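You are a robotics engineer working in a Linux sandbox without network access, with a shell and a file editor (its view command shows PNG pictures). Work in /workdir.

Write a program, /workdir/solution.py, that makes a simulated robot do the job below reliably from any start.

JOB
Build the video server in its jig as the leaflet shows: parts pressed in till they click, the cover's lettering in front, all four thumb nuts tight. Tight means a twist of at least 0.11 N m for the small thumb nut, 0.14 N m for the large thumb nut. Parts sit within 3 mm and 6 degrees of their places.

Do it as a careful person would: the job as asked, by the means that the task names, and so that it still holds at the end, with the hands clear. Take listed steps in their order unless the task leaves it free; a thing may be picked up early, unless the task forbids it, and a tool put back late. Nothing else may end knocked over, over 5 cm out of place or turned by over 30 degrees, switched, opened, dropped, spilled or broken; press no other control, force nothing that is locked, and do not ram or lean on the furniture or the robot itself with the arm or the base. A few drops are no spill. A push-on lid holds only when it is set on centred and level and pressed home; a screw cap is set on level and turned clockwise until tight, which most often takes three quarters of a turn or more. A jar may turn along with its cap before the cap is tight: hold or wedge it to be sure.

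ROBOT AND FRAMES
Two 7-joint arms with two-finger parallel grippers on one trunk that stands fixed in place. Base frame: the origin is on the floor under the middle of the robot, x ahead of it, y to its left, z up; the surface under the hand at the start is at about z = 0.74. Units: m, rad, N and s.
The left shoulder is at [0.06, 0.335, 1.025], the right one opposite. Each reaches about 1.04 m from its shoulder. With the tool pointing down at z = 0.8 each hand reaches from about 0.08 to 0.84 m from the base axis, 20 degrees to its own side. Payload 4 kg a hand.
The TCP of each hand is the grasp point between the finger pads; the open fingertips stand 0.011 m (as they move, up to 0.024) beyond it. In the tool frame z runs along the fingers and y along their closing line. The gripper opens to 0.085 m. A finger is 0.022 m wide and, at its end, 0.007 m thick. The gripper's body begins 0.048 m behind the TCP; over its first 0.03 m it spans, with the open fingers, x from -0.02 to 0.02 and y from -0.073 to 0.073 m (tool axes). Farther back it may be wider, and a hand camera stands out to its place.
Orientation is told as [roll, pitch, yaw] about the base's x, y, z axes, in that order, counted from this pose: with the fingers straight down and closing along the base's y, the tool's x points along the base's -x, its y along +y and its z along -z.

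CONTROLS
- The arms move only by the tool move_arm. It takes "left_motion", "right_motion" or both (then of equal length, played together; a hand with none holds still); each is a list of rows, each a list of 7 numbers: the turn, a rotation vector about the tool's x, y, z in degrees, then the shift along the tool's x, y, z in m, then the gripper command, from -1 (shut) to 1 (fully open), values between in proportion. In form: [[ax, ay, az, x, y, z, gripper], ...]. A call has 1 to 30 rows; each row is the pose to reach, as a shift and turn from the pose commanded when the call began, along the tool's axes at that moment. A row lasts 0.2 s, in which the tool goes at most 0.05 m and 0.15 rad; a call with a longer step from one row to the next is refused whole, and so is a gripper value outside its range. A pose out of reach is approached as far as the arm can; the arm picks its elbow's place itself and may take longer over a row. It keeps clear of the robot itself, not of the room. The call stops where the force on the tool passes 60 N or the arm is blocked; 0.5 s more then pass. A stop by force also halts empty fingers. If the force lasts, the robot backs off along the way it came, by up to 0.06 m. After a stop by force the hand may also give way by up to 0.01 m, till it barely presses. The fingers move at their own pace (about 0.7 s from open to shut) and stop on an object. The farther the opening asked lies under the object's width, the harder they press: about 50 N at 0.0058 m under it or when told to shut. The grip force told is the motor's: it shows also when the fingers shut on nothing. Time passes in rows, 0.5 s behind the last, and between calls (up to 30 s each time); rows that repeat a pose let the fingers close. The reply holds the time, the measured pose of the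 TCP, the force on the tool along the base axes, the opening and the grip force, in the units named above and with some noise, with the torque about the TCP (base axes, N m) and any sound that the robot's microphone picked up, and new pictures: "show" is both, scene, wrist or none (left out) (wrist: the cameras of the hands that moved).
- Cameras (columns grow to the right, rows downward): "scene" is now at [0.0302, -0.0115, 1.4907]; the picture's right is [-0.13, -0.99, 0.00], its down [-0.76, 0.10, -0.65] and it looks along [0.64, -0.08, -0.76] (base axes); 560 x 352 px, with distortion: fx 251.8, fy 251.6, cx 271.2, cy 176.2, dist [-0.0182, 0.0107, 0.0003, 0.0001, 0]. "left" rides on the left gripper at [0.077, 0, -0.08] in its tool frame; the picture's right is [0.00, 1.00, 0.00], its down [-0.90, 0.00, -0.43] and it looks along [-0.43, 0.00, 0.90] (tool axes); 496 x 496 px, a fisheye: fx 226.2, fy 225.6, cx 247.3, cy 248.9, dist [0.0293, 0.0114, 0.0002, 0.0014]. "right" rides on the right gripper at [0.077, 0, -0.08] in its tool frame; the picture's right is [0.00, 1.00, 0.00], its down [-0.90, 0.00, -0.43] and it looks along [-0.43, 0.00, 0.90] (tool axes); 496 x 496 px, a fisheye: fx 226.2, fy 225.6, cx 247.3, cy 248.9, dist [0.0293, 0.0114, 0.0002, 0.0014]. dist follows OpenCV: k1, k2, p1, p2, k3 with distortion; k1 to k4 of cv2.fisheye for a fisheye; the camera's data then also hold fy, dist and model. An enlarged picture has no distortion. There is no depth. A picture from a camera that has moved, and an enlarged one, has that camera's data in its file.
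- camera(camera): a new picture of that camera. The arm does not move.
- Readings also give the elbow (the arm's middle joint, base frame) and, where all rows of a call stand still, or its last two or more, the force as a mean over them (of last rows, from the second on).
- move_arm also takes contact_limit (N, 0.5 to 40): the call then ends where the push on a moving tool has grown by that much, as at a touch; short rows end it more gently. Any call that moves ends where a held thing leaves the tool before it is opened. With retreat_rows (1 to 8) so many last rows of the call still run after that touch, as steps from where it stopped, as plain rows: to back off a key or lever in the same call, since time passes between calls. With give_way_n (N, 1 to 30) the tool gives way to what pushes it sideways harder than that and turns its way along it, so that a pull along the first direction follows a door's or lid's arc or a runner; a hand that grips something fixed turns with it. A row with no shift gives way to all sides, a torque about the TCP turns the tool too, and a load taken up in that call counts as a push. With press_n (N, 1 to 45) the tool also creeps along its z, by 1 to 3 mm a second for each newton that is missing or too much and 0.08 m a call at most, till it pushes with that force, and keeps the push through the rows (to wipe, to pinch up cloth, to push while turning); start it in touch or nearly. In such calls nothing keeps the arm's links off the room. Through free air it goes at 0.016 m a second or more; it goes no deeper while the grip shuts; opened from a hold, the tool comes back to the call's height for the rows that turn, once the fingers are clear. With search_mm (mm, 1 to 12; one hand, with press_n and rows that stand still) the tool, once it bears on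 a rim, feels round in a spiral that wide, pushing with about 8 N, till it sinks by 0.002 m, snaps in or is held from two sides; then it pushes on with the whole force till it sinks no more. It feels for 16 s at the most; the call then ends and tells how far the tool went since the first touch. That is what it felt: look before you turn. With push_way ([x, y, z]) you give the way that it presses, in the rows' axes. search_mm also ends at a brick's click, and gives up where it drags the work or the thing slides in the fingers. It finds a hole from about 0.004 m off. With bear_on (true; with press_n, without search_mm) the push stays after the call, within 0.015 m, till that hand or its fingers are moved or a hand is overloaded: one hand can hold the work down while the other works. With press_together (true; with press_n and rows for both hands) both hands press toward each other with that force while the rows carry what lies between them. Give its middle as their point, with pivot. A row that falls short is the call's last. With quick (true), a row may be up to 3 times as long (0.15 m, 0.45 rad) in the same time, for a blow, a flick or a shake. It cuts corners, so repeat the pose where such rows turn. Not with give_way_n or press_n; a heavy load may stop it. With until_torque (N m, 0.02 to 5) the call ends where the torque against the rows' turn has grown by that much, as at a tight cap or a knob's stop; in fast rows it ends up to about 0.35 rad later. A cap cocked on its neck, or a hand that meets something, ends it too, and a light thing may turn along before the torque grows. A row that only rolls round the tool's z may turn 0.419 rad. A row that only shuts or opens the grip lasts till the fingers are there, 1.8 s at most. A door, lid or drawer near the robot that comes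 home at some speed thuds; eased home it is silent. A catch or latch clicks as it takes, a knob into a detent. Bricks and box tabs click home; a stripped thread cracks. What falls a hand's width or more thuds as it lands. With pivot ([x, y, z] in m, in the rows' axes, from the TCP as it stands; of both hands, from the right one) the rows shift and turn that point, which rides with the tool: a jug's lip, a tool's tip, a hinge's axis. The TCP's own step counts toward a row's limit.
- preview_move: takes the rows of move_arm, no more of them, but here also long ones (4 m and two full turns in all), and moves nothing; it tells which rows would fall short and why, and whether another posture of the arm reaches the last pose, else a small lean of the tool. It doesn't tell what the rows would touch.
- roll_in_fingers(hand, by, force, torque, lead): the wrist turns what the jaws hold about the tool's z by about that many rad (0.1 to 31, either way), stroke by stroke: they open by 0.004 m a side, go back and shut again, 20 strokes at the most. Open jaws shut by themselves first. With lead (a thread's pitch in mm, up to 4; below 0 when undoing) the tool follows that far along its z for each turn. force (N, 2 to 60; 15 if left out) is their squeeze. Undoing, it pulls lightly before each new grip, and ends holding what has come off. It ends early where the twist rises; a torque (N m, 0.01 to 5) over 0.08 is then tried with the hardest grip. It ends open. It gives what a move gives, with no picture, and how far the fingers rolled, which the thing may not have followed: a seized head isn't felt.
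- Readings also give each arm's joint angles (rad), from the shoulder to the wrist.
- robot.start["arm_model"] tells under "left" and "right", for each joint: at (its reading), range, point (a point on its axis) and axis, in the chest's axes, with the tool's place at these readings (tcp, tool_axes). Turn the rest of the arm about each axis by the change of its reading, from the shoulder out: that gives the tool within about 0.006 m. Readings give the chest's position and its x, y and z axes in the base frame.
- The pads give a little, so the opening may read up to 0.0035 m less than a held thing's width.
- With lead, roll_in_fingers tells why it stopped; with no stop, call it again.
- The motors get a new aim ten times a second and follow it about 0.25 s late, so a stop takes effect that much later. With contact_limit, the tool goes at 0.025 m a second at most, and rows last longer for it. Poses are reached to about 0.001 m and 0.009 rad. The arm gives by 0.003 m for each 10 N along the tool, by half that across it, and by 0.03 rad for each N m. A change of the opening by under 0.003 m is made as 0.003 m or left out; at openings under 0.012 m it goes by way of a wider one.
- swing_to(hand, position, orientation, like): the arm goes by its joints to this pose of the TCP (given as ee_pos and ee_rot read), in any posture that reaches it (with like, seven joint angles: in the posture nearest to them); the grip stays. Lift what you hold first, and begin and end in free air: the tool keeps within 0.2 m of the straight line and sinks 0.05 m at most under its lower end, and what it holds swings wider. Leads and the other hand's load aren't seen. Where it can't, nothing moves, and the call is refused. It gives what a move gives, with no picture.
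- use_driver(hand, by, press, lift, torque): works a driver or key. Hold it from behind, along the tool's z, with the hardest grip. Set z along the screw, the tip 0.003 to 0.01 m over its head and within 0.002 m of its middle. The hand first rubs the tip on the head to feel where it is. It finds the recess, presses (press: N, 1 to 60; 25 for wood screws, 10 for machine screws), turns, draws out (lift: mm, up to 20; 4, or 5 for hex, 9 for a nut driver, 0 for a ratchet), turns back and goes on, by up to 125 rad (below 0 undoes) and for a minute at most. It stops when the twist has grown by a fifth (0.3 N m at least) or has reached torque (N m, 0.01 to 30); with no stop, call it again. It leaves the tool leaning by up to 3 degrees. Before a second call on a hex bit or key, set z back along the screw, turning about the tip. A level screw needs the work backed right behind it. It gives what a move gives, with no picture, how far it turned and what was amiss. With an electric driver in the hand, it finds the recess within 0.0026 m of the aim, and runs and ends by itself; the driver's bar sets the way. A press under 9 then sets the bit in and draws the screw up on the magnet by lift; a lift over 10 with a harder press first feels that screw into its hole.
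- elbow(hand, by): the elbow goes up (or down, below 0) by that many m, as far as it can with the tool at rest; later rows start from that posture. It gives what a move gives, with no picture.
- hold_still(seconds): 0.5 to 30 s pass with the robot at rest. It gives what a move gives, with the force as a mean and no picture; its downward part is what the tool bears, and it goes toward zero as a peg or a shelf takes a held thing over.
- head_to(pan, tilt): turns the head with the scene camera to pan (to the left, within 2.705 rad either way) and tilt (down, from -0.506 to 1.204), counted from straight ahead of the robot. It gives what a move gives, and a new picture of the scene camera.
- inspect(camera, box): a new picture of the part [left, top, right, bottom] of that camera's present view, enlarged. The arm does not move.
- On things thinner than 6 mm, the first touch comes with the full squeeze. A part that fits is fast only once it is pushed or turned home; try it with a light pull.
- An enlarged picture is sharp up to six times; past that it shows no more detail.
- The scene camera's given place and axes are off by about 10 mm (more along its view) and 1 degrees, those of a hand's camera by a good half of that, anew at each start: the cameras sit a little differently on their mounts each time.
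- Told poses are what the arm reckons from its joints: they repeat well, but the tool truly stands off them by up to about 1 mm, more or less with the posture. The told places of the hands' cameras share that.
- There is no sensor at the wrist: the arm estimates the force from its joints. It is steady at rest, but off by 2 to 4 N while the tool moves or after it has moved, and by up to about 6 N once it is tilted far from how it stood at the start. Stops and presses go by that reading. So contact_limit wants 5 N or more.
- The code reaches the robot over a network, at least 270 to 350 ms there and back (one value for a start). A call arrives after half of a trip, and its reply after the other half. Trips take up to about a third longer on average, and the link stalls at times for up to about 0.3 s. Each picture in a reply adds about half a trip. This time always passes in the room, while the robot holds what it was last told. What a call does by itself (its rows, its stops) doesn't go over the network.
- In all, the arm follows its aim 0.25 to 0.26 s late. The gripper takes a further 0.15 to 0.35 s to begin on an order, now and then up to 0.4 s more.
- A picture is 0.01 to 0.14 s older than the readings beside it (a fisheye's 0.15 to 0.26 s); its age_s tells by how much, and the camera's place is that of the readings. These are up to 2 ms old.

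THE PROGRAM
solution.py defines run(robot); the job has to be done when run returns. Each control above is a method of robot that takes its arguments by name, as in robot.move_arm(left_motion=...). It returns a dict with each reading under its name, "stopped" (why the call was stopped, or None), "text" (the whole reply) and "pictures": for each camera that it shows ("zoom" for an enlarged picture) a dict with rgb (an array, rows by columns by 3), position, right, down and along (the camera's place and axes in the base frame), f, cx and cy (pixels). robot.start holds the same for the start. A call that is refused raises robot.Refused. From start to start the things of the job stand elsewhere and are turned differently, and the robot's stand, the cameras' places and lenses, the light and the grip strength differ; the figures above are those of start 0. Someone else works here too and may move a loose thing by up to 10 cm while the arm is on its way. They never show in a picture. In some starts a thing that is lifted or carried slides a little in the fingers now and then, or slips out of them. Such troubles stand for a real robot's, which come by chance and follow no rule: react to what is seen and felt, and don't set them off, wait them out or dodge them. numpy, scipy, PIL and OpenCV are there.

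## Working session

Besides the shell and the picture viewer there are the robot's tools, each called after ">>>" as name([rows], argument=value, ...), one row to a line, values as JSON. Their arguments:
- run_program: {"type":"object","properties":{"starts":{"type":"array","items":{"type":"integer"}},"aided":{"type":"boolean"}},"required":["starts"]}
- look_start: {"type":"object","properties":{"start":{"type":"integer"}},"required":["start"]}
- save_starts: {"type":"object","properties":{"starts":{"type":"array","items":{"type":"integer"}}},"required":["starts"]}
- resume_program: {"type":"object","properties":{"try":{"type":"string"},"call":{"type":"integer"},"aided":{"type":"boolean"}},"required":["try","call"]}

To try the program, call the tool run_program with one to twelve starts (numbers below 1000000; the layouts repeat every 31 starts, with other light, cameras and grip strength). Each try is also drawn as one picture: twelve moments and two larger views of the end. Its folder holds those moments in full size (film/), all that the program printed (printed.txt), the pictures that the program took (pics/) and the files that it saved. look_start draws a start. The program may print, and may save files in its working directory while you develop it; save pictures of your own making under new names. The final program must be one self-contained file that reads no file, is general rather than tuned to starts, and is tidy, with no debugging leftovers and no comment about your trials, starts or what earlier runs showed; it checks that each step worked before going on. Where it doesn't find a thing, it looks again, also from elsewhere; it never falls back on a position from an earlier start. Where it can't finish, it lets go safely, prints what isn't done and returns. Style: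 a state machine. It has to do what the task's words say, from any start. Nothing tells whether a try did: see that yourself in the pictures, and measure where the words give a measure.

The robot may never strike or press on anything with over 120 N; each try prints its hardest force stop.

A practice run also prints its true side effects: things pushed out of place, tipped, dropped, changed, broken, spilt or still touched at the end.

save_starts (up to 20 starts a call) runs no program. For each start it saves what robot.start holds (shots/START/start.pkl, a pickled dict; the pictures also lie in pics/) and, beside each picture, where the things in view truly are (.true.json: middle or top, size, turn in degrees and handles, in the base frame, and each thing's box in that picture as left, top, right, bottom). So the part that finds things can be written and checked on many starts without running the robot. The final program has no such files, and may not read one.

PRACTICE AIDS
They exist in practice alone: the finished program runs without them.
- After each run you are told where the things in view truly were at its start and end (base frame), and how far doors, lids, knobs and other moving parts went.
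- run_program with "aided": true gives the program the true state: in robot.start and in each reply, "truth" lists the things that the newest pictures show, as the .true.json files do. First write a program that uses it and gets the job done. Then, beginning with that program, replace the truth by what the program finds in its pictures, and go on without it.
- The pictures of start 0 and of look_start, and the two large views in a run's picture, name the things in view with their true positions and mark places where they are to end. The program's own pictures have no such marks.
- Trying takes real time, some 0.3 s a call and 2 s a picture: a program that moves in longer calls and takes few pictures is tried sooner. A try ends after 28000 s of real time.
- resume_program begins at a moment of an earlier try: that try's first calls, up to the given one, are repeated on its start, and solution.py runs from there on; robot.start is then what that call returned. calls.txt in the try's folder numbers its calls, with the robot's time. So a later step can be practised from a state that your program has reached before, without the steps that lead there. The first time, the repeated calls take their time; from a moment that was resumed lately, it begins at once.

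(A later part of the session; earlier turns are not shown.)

```bash
cd /workdir && grep -n 'TROUBLE\|left the tool\|short\|    off' runs/028_start8/log.txt | cut -c1-220; W=230 dev/lg 028_start8 'locate memory' 60
```

```text
29:[75 197s]     off right 20 [ 0.2   1.64 -1.89  0.07 -0.06  0.13] F [ 0.2 -0.2  1.1] w 0.0853 0.1
141:[253 744s]     move_arm {} stopped in row 19 (left hand): the held thing left the tool 
142:[253 744s] !! TROUBLE the hand did not get through: stopped in row 19 (left hand): the held thing left the tool; the commanded pose is now the measured one
160:[283 809s]     off right 22 [ 1.57  0.28  2.9  -0.06  0.16  0.17] F [ 1.4 -0.6  1.9] w 0.0555 0.1
192:[322 891s]     off left 3 [  0.52   0.03 -11.42   0.01  -0.05   0.05] F [  9.3  -4.3 -16.7] w 0.0031 38.4
193:[322 891s]     short left [  0.52   0.03 -11.42   0.01  -0.05   0.05] [0.223, 0.932, -0.321, 1.29, 0.389, 0.888, 0.925] margin 1.0
194:[322 891s] !! TROUBLE the memory module did not come up
196:[323 892s]     off left 4 [-0.8   0.5  12.2   0.   -0.29  0.11] F [ 1.1 -0.7 -0.4] w 0.0028 38.7
197:[323 892s]     short left [-0.8   0.5  12.2   0.   -0.29  0.11] [0.218, 0.892, -0.332, 1.281, 0.379, 0.934, 0.932] margin 1.0
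222:[353 970s]     move_arm {} stopped in row 3 (right hand): the held thing left the tool 
223:[353 970s] !! TROUBLE the heat sink did not come up
257:[398 1073s]     off right 16 [ 1.52 -0.59  1.68  0.11  0.08 -0.18] F [-0.7 -1.9  1.3] w 0.04 43.2
[310 866s] == locate memory module
[316 877s] # recognise memory module 0.96/0.72 0.95/0.72 0.93/0.73 err [ 0.37  1.4  -0.13] tilt 0/0
[316 877s] # plan memory module left tool [-3.98  0.   43.71] z [ 0.1 -0.  -1. ] y [-1.  -0.  -0.1] w 3.0  [-42.   21.   11.6] tilts [5, 6]
[319 884s] # pregrasp memory module 0.7 [ 0.47 -0.69  0.04  0.04 -0.37 -0.09] err [ 0.75  0.7  -0.1 ] tilt 0/0
[321 889s] # gripped memory module 0.0031 0.003 38.8
[322 891s]     off left 3 [  0.52   0.03 -11.42   0.01  -0.05   0.05] F [  9.3  -4.3 -16.7] w 0.0031 38.4
[322 891s]     short left [  0.52   0.03 -11.42   0.01  -0.05   0.05] [0.223, 0.932, -0.321, 1.29, 0.389, 0.888, 0.925] margin 1.0
[322 891s] !! TROUBLE the memory module did not come up
[322 891s] == recover memory module
[323 892s]     off left 4 [-0.8   0.5  12.2   0.   -0.29  0.11] F [ 1.1 -0.7 -0.4] w 0.0028 38.7
[323 892s]     short left [-0.8   0.5  12.2   0.   -0.29  0.11] [0.218, 0.892, -0.332, 1.281, 0.379, 0.934, 0.932] margin 1.0
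[326 897s] # in hand memory module 0.67 [-0.06  0.    0.05 -0.03  0.13 -0.13] err [ 0.18  0.76 -0.76] tilt 0/1
[326 897s] # server 0.54 [-2.47  0.11 -0.   -0.   -0.    0.15]
[330 904s]     move_arm {'contact_limit': 7} stopped in row 7 (left hand): CONTACT 
[330 904s] # down memory module [ 0.01 -0.35  5.24 -0.02 -0.18 -0.19] F [-1.6  0.  -0.2] w 0.0028
[331 921s]     move_arm {'press_n': 12, 'push_way': [-0.12, 0.16, 0.98], 'search_mm': 4.0}  {'the left tool went since the first touch': [0.0, 0.0004, -0.0011]}
[331 921s] # searched memory module [ 0.01  0.15  4.24 -0.13 -0.52 -0.19] F [-1.   -0.81  7.94] w 0.0028
[333 924s] # pressed 14 [-0.1   0.1  -0.1  -0.17 -0.34 -0.  ] F [-2.23  0.56 11.91] w 0.0028
[334 926s] # pressed 24 [ 0.   -0.1  -1.9  -0.4  -0.57  0.  ] F [-3.91  2.1  22.19] w 0.0028
[335 928s]     move_arm {'press_n': 34, 'push_way': [-0.13, 0.17, 0.98]}  {'heard': 'snap'}
[335 928s] # pressed 34 [-0.2  -0.3  -5.5  -0.52 -0.97  0.  ] F [-3.95  1.89 31.08] w 0.0028
[336 930s] # pressed 0 [-0.2  -0.3  -5.5  -0.63 -0.75  0.06] F [-0.6 -0.7  0.9] w 0.0028
[340 934s] # check memory module 0.73 [ 0.48 -0.61 -0.74 -0.34 -0.44 -0.19] err [ 0.52  0.36 -0.94] tilt 1/1
[340 934s] == secure memory module
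[340 934s] == locate heat sink
[347 949s] # recognise heat sink 1.08/0.75 1.08/0.75 0.87/0.92 err [ 1.6  -0.34  1.05] tilt 0/0
[347 949s] # plan heat sink right tool [25.71  0.   36.02] z [-0.5   0.   -0.87] y [0. 1. 0.] w 40.0  [-4.  35.  13.5] tilts [30, 30]
[350 963s] # pregrasp heat sink 0.85 [-0.22  0.93 -0.02  0.   -0.01  0.14] err [1.38 0.59 1.03] tilt 0/0
[352 968s] # gripped heat sink 0.04 0.04 43.9
[353 970s]     move_arm {} stopped in row 3 (right hand): the held thing left the tool 
[353 970s] !! TROUBLE the heat sink did not come up
[353 970s] == recover heat sink
[355 973s] == locate heat sink
[355 973s] == search heat sink
[361 982s] # recognise heat sink 1.04/0.76 0.83/0.72 0.60/0.53 err [0.87 1.48 0.25] tilt 0/0
[361 982s] == locate heat sink
[367 999s] # recognise heat sink 1.09/0.79 1.09/0.79 0.64/0.55 err [0.68 0.36 0.27] tilt 0/0
[367 999s] # plan heat sink right tool [25.71  0.   36.02] z [-0.5   0.   -0.87] y [0. 1. 0.] w 40.0  [-4.  35.  13.5] tilts [30, 30]
[370 1011s] # pregrasp heat sink 0.84 [-0.26  0.92  0.04  0.   -0.01  0.12] err [0.42 1.28 0.31] tilt 0/0
[372 1016s] # gripped heat sink 0.04 0.04 43.5
[376 1022s] # in hand heat sink 0.85 [ 0.02  0.36 -0.06 -0.14 -0.02  0.23] err [0.32 0.54 0.11] tilt 0/0
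[376 1022s] # server 0.62 [ 0.84 -0.86 -0.   -0.   -0.    0.18]
[378 1027s]     move_arm {'contact_limit': 7} stopped in row 8 (right hand): CONTACT 
[378 1027s] # down heat sink [ 0.1   0.12  0.8  -0.02 -0.1  -0.21] F [ 0.9 -0.4  4.3] w 0.04
[379 1029s] # pressed 14 [-0.2   0.   -0.7   0.2  -0.69 -0.06] F [-0.63 -0.47 12.34] w 0.04
[380 1031s]     move_arm {'press_n': 24, 'push_way': [-0.65, 0.11, 0.75]}  {'heard': 'snap'}
[380 1031s] # pressed 24 [-0.3  -0.1  -1.6   0.3  -1.03  0.  ] F [-2.89 -2.48 21.95] w 0.04
[381 1032s] # pressed 0 [-0.2  -0.1  -1.4   0.3  -0.91  0.  ] F [ 0.2 -1.   3.9] w 0.04
[385 1037s] # check heat sink 0.86 [ 0.52  0.11 -0.02  0.26  0.07 -0.23] err [1.35 0.29 0.27] tilt 0/0
[385 1037s] == secure heat sink
[385 1037s] == locate cooling fan
[391 1050s] # recognise cooling fan 1.10/0.74 1.10/0.74 1.05/0.75 err [ 0.73 -0.26  1.02] tilt 15/15
[391 1050s] # plan cooling fan right tool [-0.   -1.24 26.44] z [-0.   -0.13 -0.99] y [ 1. -0. -0.] w 40.0  [-4.  35.  33.5] tilts [12, 7]
[394 1060s] # pregrasp cooling fan 0.85 [ 0.5   1.13 -0.1   0.03 -0.06  0.01] err [1.22 0.86 0.92] tilt 15/15
[396 1066s] # gripped cooling fan 0.04 0.04 43.4
[398 1073s]     off right 16 [ 1.52 -0.59  1.68  0.11  0.08 -0.18] F [-0.7 -1.9  1.3] w 0.04 43.2
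[400 1074s] # in hand cooling fan 0.82 [-0.09  0.33  0.16 -0.12  0.06 -0.01] err [0.43 0.68 0.05] tilt 0/0
[400 1074s] # server 0.69 [ 0.1   0.44  0.    0.    0.   -0.09]
[404 1082s]     move_arm {'contact_limit': 7} stopped in row 9 (right hand): CONTACT 
[404 1082s] # down cooling fan [ 0.54  0.13  1.42  0.17  0.07 -0.07] F [2.  0.5 3.6] w 0.04
```

```bash
cd /workdir && W=230 dev/lg 028_start19 'locate memory' 75
```

```text
[272 722s] == locate memory module
[278 733s] # recognise memory module 0.88/0.67 0.87/0.67 0.86/0.67 err [-0.45  0.18 -0.41] tilt 0/0
[278 733s] # plan memory module left tool [-3.78  0.   41.72] z [ 0.1 -0.  -1. ] y [1.  0.  0.1] w 3.0  [-42.   21.   11.6] tilts [5, 6]
[281 744s] # pregrasp memory module 0.69 [-0.22  0.37  0.07  0.06  0.97 -0.01] err [-0.41  0.54 -0.34] tilt 1/0
[283 748s] # gripped memory module 0.0033 0.003 30.6
[284 749s]     off left 3 [ -1.1    0.29 -11.57   0.02   0.26   0.2 ] F [  8.5  -1.1 -16.7] w 0.0027 30.7
[284 749s]     short left [ -1.1    0.29 -11.57   0.02   0.26   0.2 ] [0.555, 0.932, 0.347, 1.278, -0.316, 0.918, -1.738] margin 1.0
[284 749s] !! TROUBLE the memory module did not come up
[284 749s] == recover memory module
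[285 751s]     off left 4 [ 0.3  -0.1  11.7   0.   -0.17 -0.  ] F [1.  0.8 1.9] w 0.0 17.8
[285 751s]     short left [ 0.3  -0.1  11.7   0.   -0.17 -0.  ] [0.56, 0.894, 0.358, 1.262, -0.304, 0.967, -1.745] margin 1.0
[286 752s]     move_arm {} stopped in row 1 (left hand): the held thing left the tool 
[286 752s] !! TROUBLE the hand did not get through: stopped in row 1 (left hand): the held thing left the tool; the commanded pose is now the measured one
[286 752s] == recover memory module
[288 755s] == locate memory module
[288 755s] == search memory module
[294 764s] # recognise memory module 0.76/0.62 0.76/0.64 0.73/0.64 err [-0.57  0.51  0.73] tilt 0/0
[294 764s] == locate memory module
[300 776s] # recognise memory module 0.84/0.68 0.84/0.67 0.83/0.67 err [ 0.03 -0.17 -0.59] tilt 1/0
[300 776s] # plan memory module left tool [-3.38  0.   37.74] z [ 0.1 -0.  -1. ] y [-1.  -0.  -0.1] w 3.0  [-42.   21.   11.6] tilts [5, 6]
[303 785s] # pregrasp memory module 0.62 [ 0.06 -2.37 -0.04 -0.02 -0.32 -0.1 ] err [ 0.   -2.54 -0.63] tilt 0/0
[305 790s] # gripped memory module 0.0033 0.003 30.9
[306 791s]     off left 3 [  1.12   0.29 -11.03  -0.13   0.05  -0.02] F [ 11.1  -2.  -13.8] w 0.0033 31.1
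[306 791s]     short left [  1.12   0.29 -11.03  -0.13   0.05  -0.02] [0.175, 0.958, -0.422, 1.29, 0.487, 0.904, 0.855] margin 1.0
[306 791s] !! TROUBLE the memory module did not come up
[306 791s] == recover memory module
[307 794s]     off left 4 [-1.9   0.5   9.8   0.35 -0.34 -0.  ] F [0.6 0.7 2.4] w 0.0027 30.5
[307 794s]     short left [-1.9   0.5   9.8   0.35 -0.34 -0.  ] [0.176, 0.92, -0.428, 1.285, 0.478, 0.944, 0.859] margin 1.0
[310 798s] # slid 0.5138 0.599 [   0.27   -3.42   -0.51 -181.53   -2.82    2.84]
[310 798s] # in hand memory module 0.51 [ 0.97  0.18 -0.09 -0.22 -0.12  0.1 ] err [-0.03 -3.77  0.13] tilt 0/2
[310 798s] # server 0.41 [ 0.37 -0.61 -0.    0.   -0.    0.34]
[312 803s]     move_arm {'contact_limit': 7} stopped in row 9 (left hand): CONTACT 
[312 803s] # down memory module [ 0.42 -0.31  0.89  0.01  0.14  0.2 ] F [-0.8  1.   3.7] w 0.0027
[313 805s] # pressed 14 [-0.4  -0.5  -0.2   0.35 -0.63 -0.29] F [-1.19  1.21 11.96] w 0.0027
[314 807s] # pressed 24 [-0.4  -0.7  -1.2  -0.05 -0.8  -0.28] F [-1.37  2.46 22.13] w 0.0027
[315 809s] # pressed 30.7 [-0.4  -0.6  -1.3  -0.45 -0.98 -0.28] F [-2.29  3.19 30.63] w 0.0027
[316 810s] # pressed 0 [-0.3  -0.5  -1.3  -0.57 -0.81 -0.28] F [0.5 1.5 3.5] w 0.0027
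[320 814s] # check memory module 0.69 [ 0.24 -0.25  2.3   0.18  1.35 -0.23] err [-0.25 -3.57  1.64] tilt 1/0
[320 814s] == secure memory module
[320 814s] == press memory module
[323 822s]     move_arm {'contact_limit': 6} stopped in row 7 (left hand): CONTACT 
[323 822s] # down memory module [ 0.28  0.12 -2.87  0.11 -0.   -0.17] F [0.7 1.6 2.9] w 0.0
[324 824s] # pressed 15 [ 0.5  -0.2  -0.4  -0.23 -0.52  0.06] F [ 0.62  2.84 12.71] w 0.0
[325 825s] # pressed 27 [ 1.5  -0.2  -0.5  -0.52 -1.03  0.17] F [ 0.07  3.41 24.63] w 0.0
[326 827s] # pressed 37 [ 1.5  -0.1  -0.7  -0.8  -1.43  0.33] F [ 0.27  4.13 36.44] w 0.0
[327 829s] # pressed 45 [ 2.5  -0.2  -0.8  -0.91 -1.83  0.44] F [-0.19  4.63 44.23] w 0.0
[328 831s] # pressed 45 [ 2.5  -0.3  -0.8  -0.91 -1.83  0.44] F [-0.88  5.23 47.33] w 0.0
[329 832s] # pressed 0 [ 2.5  -0.3   0.1  -1.03 -1.72  0.67] F [-1.   0.5  4.9] w 0.0
[330 834s] !! TROUBLE the memory module did not click
[330 834s] == recover memory module
[330 834s] == survey memory module
[355 869s] # recognise server cover 0.94/0.71 0.90/0.73 0.89/0.72 err [-0.39  0.54 -1.92] tilt 0/0
[355 869s] # recognise disk cage 1.01/0.73 0.99/0.72 0.98/0.73 err [-0.96  0.23 -0.63] tilt 0/0
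[355 869s] # recognise small disk 1.00/0.69 1.00/0.69 0.95/0.68 err [-0.78  0.26 -0.52] tilt 0/0
[355 869s] # recognise small disk 1.11/0.65 0.82/0.62 0.77/0.63 err [-0.75 -0.67 -0.59] tilt 0/0
[355 869s] # recognise cooling fan 1.16/0.81 1.16/0.81 0.99/0.80 err [-0.05  0.22 -0.21] tilt 0/0
[355 869s] # recognise heat sink 0.84/0.65 0.72/0.52 0.63/0.56 err [ 2.33 -0.34 -0.38] tilt 1/0
[355 869s] # recognise memory module 0.59/0.51 0.50/0.53 0.46/0.55 err [-41.88  16.68  -9.66] tilt 0/6
[355 869s] # recognise large thumb nut 1.26/0.83 1.11/0.83 0.81/0.65 err [-0.02 -0.44 -0.07] tilt 0/0
[355 869s] # recognise large thumb nut 1.28/0.84 1.25/0.83 0.94/0.64 err [-0.27 -0.47 -0.19] tilt 0/0
[355 869s] == locate memory module
[361 909s] # recognise memory module 0.73/0.61 0.68/0.72 0.63/0.50 err [42.16 33.62  1.05] tilt 1/6
[361 909s] # plan memory module right tool [  0.   -10.65  37.91] z [ 0. -0. -1.] y [-1. -0.  0.] w 3.0  [-42.   21.   11.6] tilts [1, 0]
[365 924s] # pregrasp memory module 0.13 [-0.22  0.93 -0.01 -0.01  0.17  0.83] err [41.98 34.55  1.03] tilt 1/6
[365 924s] !! TROUBLE the memory module has moved
[365 924s] == recover memory module
[367 926s] == locate memory module
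[373 939s] # recognise memory module 0.29/0.18 0.06/0.00 0.00/0.06 err [ 16.01 -38.08  -0.42] tilt 0/6
[373 939s] !! TROUBLE the memory module is not where it was
[373 939s] == recover memory module
[373 939s] == locate memory module
[373 939s] == search memory module
[379 951s] # recognise memory module 0.48/0.45 0.47/0.44 0.47/0.46 err [ 11.25 -44.33  -2.88] tilt 0/6
[385 964s] # recognise memory module 0.70/0.66 0.17/0.35 0.12/0.35 err [-36.63  80.4   -8.41] tilt 11/6
[385 964s] == locate memory module
```

```bash
cd /workdir && W=200 dev/lg 028_start1 'locate small' 90
```

```text
[93 229s] == locate small thumb nut
[100 242s] # recognise small thumb nut 1.08/0.88 1.08/0.88 0.68/0.60 err [0.36 0.69 0.55] tilt 0/0
[100 242s] # plan small thumb nut left tool [-0.    0.   28.08] z [ 0.  0. -1.] y [0. 1. 0.] w 15.0  [32.01 -6.   16.6 ] tilts [0, 0]
[103 251s] # pregrasp small thumb nut 0.78 [ 0.07 -0.22  0.01  0.    0.02  0.  ] err [0.44 0.47 0.56] tilt 0/0
[105 255s] # gripped small thumb nut 0.0148 0.015 49.4
[107 260s]     move_arm {} stopped in row 8 (left hand): the held thing left the tool 
[107 260s] !! TROUBLE the hand did not get through: stopped in row 8 (left hand): the held thing left the tool; the commanded pose is now the measured one
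[107 260s] == recover small thumb nut
[109 263s] == locate small thumb nut
[109 263s] == search small thumb nut
[115 271s] # recognise small thumb nut 0.73/0.56 0.58/0.40 0.57/0.52 err [-2.06 -0.79 -2.61] tilt 0/149
[115 271s] == locate small thumb nut
[121 280s] # recognise small thumb nut 0.80/0.55 0.54/0.37 0.51/0.33 err [ 1.66  0.29 -1.57] tilt 26/149
[121 280s] # plan small thumb nut right tool [-0.    0.   30.08] z [ 0.  0. -1.] y [ 0. -1.  0.] w 15.0  [32.01 -6.   16.6 ] tilts [26, 0]
[125 291s] # pregrasp small thumb nut 0.49 [ 0.08 -0.3   0.    0.05  0.06  0.91] err [ 1.75 -0.05 -1.57] tilt 26/149
[127 296s] # gripped small thumb nut 0.016 0.015 48.6
[131 302s] # in hand small thumb nut 0.53 [-0.36 -0.14 -0.13 -0.04 -0.38  0.  ] err [ 0.07 -0.05 -1.38] tilt 0/174
[131 302s] # server 0.63 [-0.12 -0.35 -0.    0.    0.   -0.43]
[133 306s]     move_arm {'contact_limit': 7} stopped in row 8 (right hand): CONTACT 
[133 306s] # down small thumb nut [-0.19 -0.4   2.37  0.06  0.22  0.09] F [-3.3  1.5  1. ] w 0.016
[137 310s] # check small thumb nut 0.34 [-0.57 -0.03 -4.56  0.08 -0.2   0.  ] err [ 0.13 -0.5   0.59] tilt 0/180
[137 310s] !! TROUBLE the small thumb nut does not seem to be in its place
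[137 310s] == recover small thumb nut
[137 310s] == locate small thumb nut
[143 320s] # recognise small thumb nut 0.77/0.77 0.77/0.77 0.71/0.59 err [ 0.77 -0.14  0.13] tilt 180/180
[143 320s] # plan small thumb nut right tool [  0.     0.   -16.58] z [0. 0. 1.] y [0. 1. 0.] w 15.0 aside [120.01 -50.    11.01] tilts [0, 0]
[146 333s] # pregrasp small thumb nut 0.61 [0.15 0.22 0.02 0.   0.02 0.  ] err [0.91 0.08 0.15] tilt 180/180
[148 337s] # gripped small thumb nut 0.016 0.015 49.1
[152 346s] # in hand small thumb nut 0.61 [-0.46  0.1  -0.11 -0.01 -0.35 -0.  ] err [0.52 0.32 0.47] tilt 180/180
[152 346s] == set_aside small thumb nut
[156 352s]     move_arm {'contact_limit': 7} stopped in row 8 (right hand): CONTACT 
[156 352s] # down small thumb nut [-0.91  0.69  0.2  -0.16  0.17  0.23] F [-2.2  0.4  1.4] w 0.016
[158 355s] == locate small thumb nut
[164 367s] # recognise small thumb nut 0.95/0.77 0.92/0.77 0.83/0.55 err [0.68 0.14 0.82] tilt 180/180
[164 367s] # plan small thumb nut right tool [  0.     0.   -16.58] z [0. 0. 1.] y [-1.  0.  0.] w 15.0 aside [120.01 -50.    11.01] tilts [0, 0]
[167 381s] # pregrasp small thumb nut 0.62 [-0.25  0.03  0.02 -0.02 -0.02 -0.  ] err [0.43 0.17 0.84] tilt 180/180
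[169 385s] # gripped small thumb nut 0.0148 0.015 48.4
[173 391s] # in hand small thumb nut 0.59 [ 0.37  0.09  0.06  0.02 -0.22 -0.  ] err [ 0.65 -0.28 -0.03] tilt 180/179
[173 391s] == set_aside small thumb nut
[175 395s]     move_arm {'contact_limit': 7} stopped in row 8 (right hand): CONTACT 
[175 395s] # down small thumb nut [ 0.18  0.4   0.1  -0.16  0.05  0.21] F [-2.4 -0.7  2.1] w 0.0148
[177 398s] == locate small thumb nut
[183 409s] # recognise small thumb nut 0.93/0.76 0.90/0.77 0.78/0.52 err [0.87 0.03 0.68] tilt 180/180
[183 409s] # plan small thumb nut right tool [  0.     0.   -16.58] z [0. 0. 1.] y [-0.87  0.5   0.  ] w 15.0 aside [120.01 -50.    11.01] tilts [0, 0]
[186 422s] # pregrasp small thumb nut 0.64 [-0.04 -0.13  0.02 -0.01 -0.    0.  ] err [ 0.83 -0.1   0.7 ] tilt 180/180
[188 426s] # gripped small thumb nut 0.0148 0.015 48.9
[192 432s] # in hand small thumb nut 0.58 [-0.27  0.07 -0.09  0.01 -0.27  0.  ] err [-0.17 -0.38  0.39] tilt 180/180
[192 432s] == set_aside small thumb nut
[194 436s]     move_arm {'contact_limit': 7} stopped in row 8 (right hand): CONTACT 
[194 436s] # down small thumb nut [ 0.55  0.62 -0.08  0.01 -0.08  0.02] F [-1.8 -0.5  1.8] w 0.0148
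[196 439s] == locate small thumb nut
[202 450s] # recognise small thumb nut 0.93/0.76 0.92/0.76 0.82/0.54 err [0.14 0.33 0.62] tilt 180/180
[202 450s] # plan small thumb nut right tool [  0.     0.   -16.58] z [0. 0. 1.] y [-0.87 -0.5   0.  ] w 15.0 aside [120.01 -50.    11.01] tilts [0, 0]
[205 464s] # pregrasp small thumb nut 0.62 [-0.39 -0.15  0.02 -0.02 -0.02 -0.  ] err [-0.25  0.18  0.65] tilt 180/180
[207 468s] # gripped small thumb nut 0.0155 0.015 48.9
[211 474s] # in hand small thumb nut 0.59 [-0.23  0.08 -0.09  0.01 -0.26 -0.  ] err [0.02 0.37 0.23] tilt 180/180
[211 474s] == set_aside small thumb nut
[213 478s]     move_arm {'contact_limit': 7} stopped in row 8 (right hand): CONTACT 
[213 478s] # down small thumb nut [ 0.1   0.01 -0.14  0.12  0.14  0.09] F [-2.  -0.3  3.6] w 0.0155
[215 481s] == locate small thumb nut
[221 491s] # recognise small thumb nut 0.92/0.76 0.92/0.76 0.82/0.55 err [ 0.59 -0.32  0.68] tilt 180/180
[221 491s] # plan small thumb nut right tool [  0.     0.   -16.58] z [0. 0. 1.] y [-0.87  0.5   0.  ] w 15.0 aside [120.01 -50.    11.01] tilts [0, 0]
[224 504s] # pregrasp small thumb nut 0.64 [-0.16  0.15  0.03 -0.01 -0.02 -0.  ] err [ 0.43 -0.16  0.71] tilt 180/180
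[226 508s] # gripped small thumb nut 0.0155 0.015 48.4
[230 514s] # in hand small thumb nut 0.6 [-0.22  0.05 -0.07 -0.01 -0.34 -0.  ] err [0.55 0.32 0.68] tilt 180/180
[230 514s] == set_aside small thumb nut
[232 518s]     move_arm {'contact_limit': 7} stopped in row 8 (right hand): CONTACT 
[232 518s] # down small thumb nut [ 0.49 -0.05  0.11  0.11  0.06  0.32] F [-0.7  0.3  1.5] w 0.0155
[234 522s] == locate small thumb nut
[240 532s] # recognise small thumb nut 0.93/0.76 0.91/0.76 0.78/0.52 err [ 0.66 -0.16  0.54] tilt 180/180
[240 532s] # plan small thumb nut right tool [  0.     0.   -16.58] z [0. 0. 1.] y [-0.87 -0.5   0.  ] w 15.0 aside [120.01 -50.    11.01] tilts [0, 0]
[243 544s] # pregrasp small thumb nut 0.62 [-0.36 -0.15  0.03 -0.02 -0.02 -0.  ] err [ 0.3  -0.31  0.57] tilt 180/180
[245 548s] # gripped small thumb nut 0.016 0.015 49.2
[249 554s] # in hand small thumb nut 0.6 [-0.27  0.05 -0.09 -0.02 -0.22  0.  ] err [ 0.15  0.6  -0.34] tilt 180/180
[249 554s] == set_aside small thumb nut
[251 559s]     move_arm {'contact_limit': 7} stopped in row 8 (right hand): CONTACT 
[251 559s] # down small thumb nut [ 0.03 -0.05 -0.21  0.27  0.1  -0.09] F [0.  0.4 1.6] w 0.016
[253 562s] == locate small thumb nut
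[259 572s] # recognise small thumb nut 0.92/0.76 0.91/0.76 0.83/0.55 err [ 0.75 -0.43  0.7 ] tilt 180/180
[259 572s] # plan small thumb nut right tool [  0.     0.   -16.58] z [0. 0. 1.] y [0. 1. 0.] w 15.0 aside [120.01 -50.    11.01] tilts [0, 0]
[262 586s] # pregrasp small thumb nut 0.61 [-0.14  0.43  0.01 -0.01 -0.01 -0.  ] err [ 0.61 -0.01  0.7 ] tilt 180/180
[264 590s] # gripped small thumb nut 0.0148 0.015 48.7
[268 596s] # in hand small thumb nut 0.59 [-0.1   0.07 -0.05 -0.   -0.42 -0.  ] err [0.37 0.12 0.36] tilt 180/180
[268 596s] == set_aside small thumb nut
[272 602s]     move_arm {'contact_limit': 7} stopped in row 8 (right hand): CONTACT 
[272 602s] # down small thumb nut [ 0.17 -0.14  0.08  0.29  0.09  0.17] F [ 0.  -1.8  2. ] w 0.0148
[274 606s] == locate small thumb nut
[280 618s] # recognise small thumb nut 0.94/0.76 0.94/0.77 0.85/0.55 err [-0.17 -0.09  0.95] tilt 180/180
[280 618s] # plan small thumb nut right tool [  0.     0.   -16.58] z [0. 0. 1.] y [-1.  0.  0.] w 15.0 aside [120.01 -50.    11.01] tilts [0, 0]
[283 632s] # pregrasp small thumb nut 0.62 [-0.01 -0.28  0.01 -0.01 -0.01 -0.  ] err [-0.18 -0.37  0.95] tilt 180/180
```

```bash
cd /workdir && W=200 dev/lg 028_start8 'locate power' 46; grep -h 'gripped\|left the tool' runs/028_start19/log.txt | cut -c1-120
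```

```text
[196 609s] == locate power block
[202 622s] # recognise power block 1.18/0.81 1.17/0.81 0.82/0.62 err [0.65 1.5  0.53] tilt 90/90
[202 622s] # plan power block left tool [ 0.   17.11 40.12] z [ 0.   -0.5  -0.87] y [1. 0. 0.] w 32.0  [ 8.  76.  11.6] tilts [60, 30]
[205 631s] # pregrasp power block 0.88 [-0.21 -0.59 -0.09  0.05  0.1   0.12] err [0.43 0.88 0.47] tilt 90/90
[207 636s] # gripped power block 0.0319 0.032 44.1
[211 646s] # in hand power block 0.83 [ 0.44  0.29  0.39 -0.13 -0.35  0.02] err [0.97 0.4  0.55] tilt 0/1
[211 646s] # server 0.52 [-1.24  0.81  0.   -0.    0.   -0.02]
[213 651s]     move_arm {'contact_limit': 7} stopped in row 8 (left hand): CONTACT 
[213 651s] # down power block [ 0.4  -0.49  1.02  0.2   0.16  0.03] F [-1.4  1.   0.8] w 0.0319
[214 653s] # pressed 14 [-0.2   0.2  -0.5  -0.8  -0.45 -0.09] F [-2.56  1.88 11.83] w 0.0319
[215 654s]     move_arm {'press_n': 24, 'push_way': [0.58, -0.17, 0.8]}  {'heard': 'snap'}
[215 654s] # pressed 24 [-0.3   0.4  -2.   -1.03 -0.54 -0.03] F [-3.88  2.57 22.04] w 0.0319
[216 656s] # pressed 0 [-0.2   0.4  -2.   -1.15 -0.44 -0.09] F [-1.6  0.7  0.9] w 0.0319
[220 660s] # check power block 0.88 [ 0.05 -0.26 -0.33 -0.24  0.17  0.31] err [ 0.42  1.32 -0.27] tilt 0/0
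[220 660s] == secure power block
[220 660s] == locate network card
[226 673s] # recognise network card 1.16/0.75 1.16/0.76 1.12/0.76 err [0.96 0.29 0.03] tilt 90/90
[226 673s] # plan network card left tool [ 0.   21.07 14.5 ] z [ 0.   -0.97  0.26] y [1. 0. 0.] w 44.0 aside [-39.98 282.68   4.88] tilts [15, 15]
[229 685s] # pregrasp network card 0.76 [-0.35 -0.28  0.06  0.33  0.07  0.1 ] err [ 0.64  0.02 -0.03] tilt 90/90
[231 690s] # gripped network card 0.044 0.044 44.0
[236 702s] # in hand network card 0.69 [ 0.15 -0.05 -0.54 -0.06  2.46  0.01] err [0.49 0.43 0.13] tilt 92/93
[236 702s] == set_aside network card
[238 707s]     move_arm {'contact_limit': 7} stopped in row 8 (left hand): CONTACT 
[238 707s] # down network card [-0.24  0.05 -0.3   0.34 -0.13 -0.17] F [ 0.8 -0.1  0.2] w 0.044
[240 710s] == locate network card
[246 722s] # recognise network card 1.24/0.79 1.24/0.79 1.24/0.79 err [0.38 1.36 0.06] tilt 90/90
[246 722s] # plan network card left tool [ 0.   21.75 29.27] z [ 0.   -0.92 -0.38] y [-1. -0.  0.] w 44.0 aside [-30.   300.    -0.18] tilts [22, 68]
[249 732s] # pregrasp network card 0.88 [-0.29 -0.38  0.01 -0.04 -0.02 -0.03] err [0.1  0.97 0.05] tilt 90/90
[251 737s] # gripped network card 0.044 0.044 43.4
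[253 744s]     move_arm {} stopped in row 19 (left hand): the held thing left the tool 
[253 744s] !! TROUBLE the hand did not get through: stopped in row 19 (left hand): the held thing left the tool; the commanded pose is now the measured one
[253 744s] == recover network card
[255 747s] == locate network card
[255 747s] == search network card
[261 756s] # recognise network card 1.13/0.72 0.44/0.36 0.18/0.28 err [0.15 0.33 0.71] tilt 90/90
[261 756s] == locate network card
[267 767s] # recognise network card 1.27/0.81 1.27/0.80 1.27/0.80 err [0.38 0.3  0.23] tilt 90/90
[267 767s] # plan network card right tool [ 0.   21.75 36.75] z [ 0.   -0.92 -0.38] y [-1. -0.  0.] w 44.0 aside [-30.   300.    -0.18] tilts [23, 68]
[271 781s] # pregrasp network card 0.82 [-0.42  0.7   0.08  0.08 -0.19  0.04] err [-0.03  1.01  0.3 ] tilt 90/90
[273 786s] # gripped network card 0.044 0.044 43.2
[277 793s] # in hand network card 0.79 [-0.19  0.4   0.09 -0.04  0.11 -0.18] err [0.86 1.29 0.28] tilt 0/1
[277 793s] == set_aside network card
[280 799s]     move_arm {'contact_limit': 7} stopped in row 8 (right hand): CONTACT 
[280 799s] # down network card [ 0.16  1.27  3.2   0.34 -0.4  -0.11] F [ 1.5 -0.2  1.8] w 0.044
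[282 802s] == locate network card
[283 809s]     off right 22 [ 1.57  0.28  2.9  -0.06  0.16  0.17] F [ 1.4 -0.6  1.9] w 0.0555 0.1
[82 209s] # gripped main board 0.0456 0.046 35.2
[105 254s] # gripped small thumb nut 0.0147 0.015 35.9
[152 420s] # gripped small thumb nut 0.0156 0.015 35.7
[206 602s] # gripped power block 0.0201 0.02 35.4
[235 662s] # gripped network card 0.0441 0.044 35.8
[256 698s] # gripped network card 0.0099 0.01 35.7
[283 748s] # gripped memory module 0.0033 0.003 30.6
[286 752s]     move_arm {} stopped in row 1 (left hand): the held thing left the tool 
[286 752s] !! TROUBLE the hand did not get through: stopped in row 1 (left hand): the held thing left the tool; the comm
[305 790s] # gripped memory module 0.0033 0.003 30.9
[411 1028s] # gripped memory module 0.0027 0.003 31.3
```

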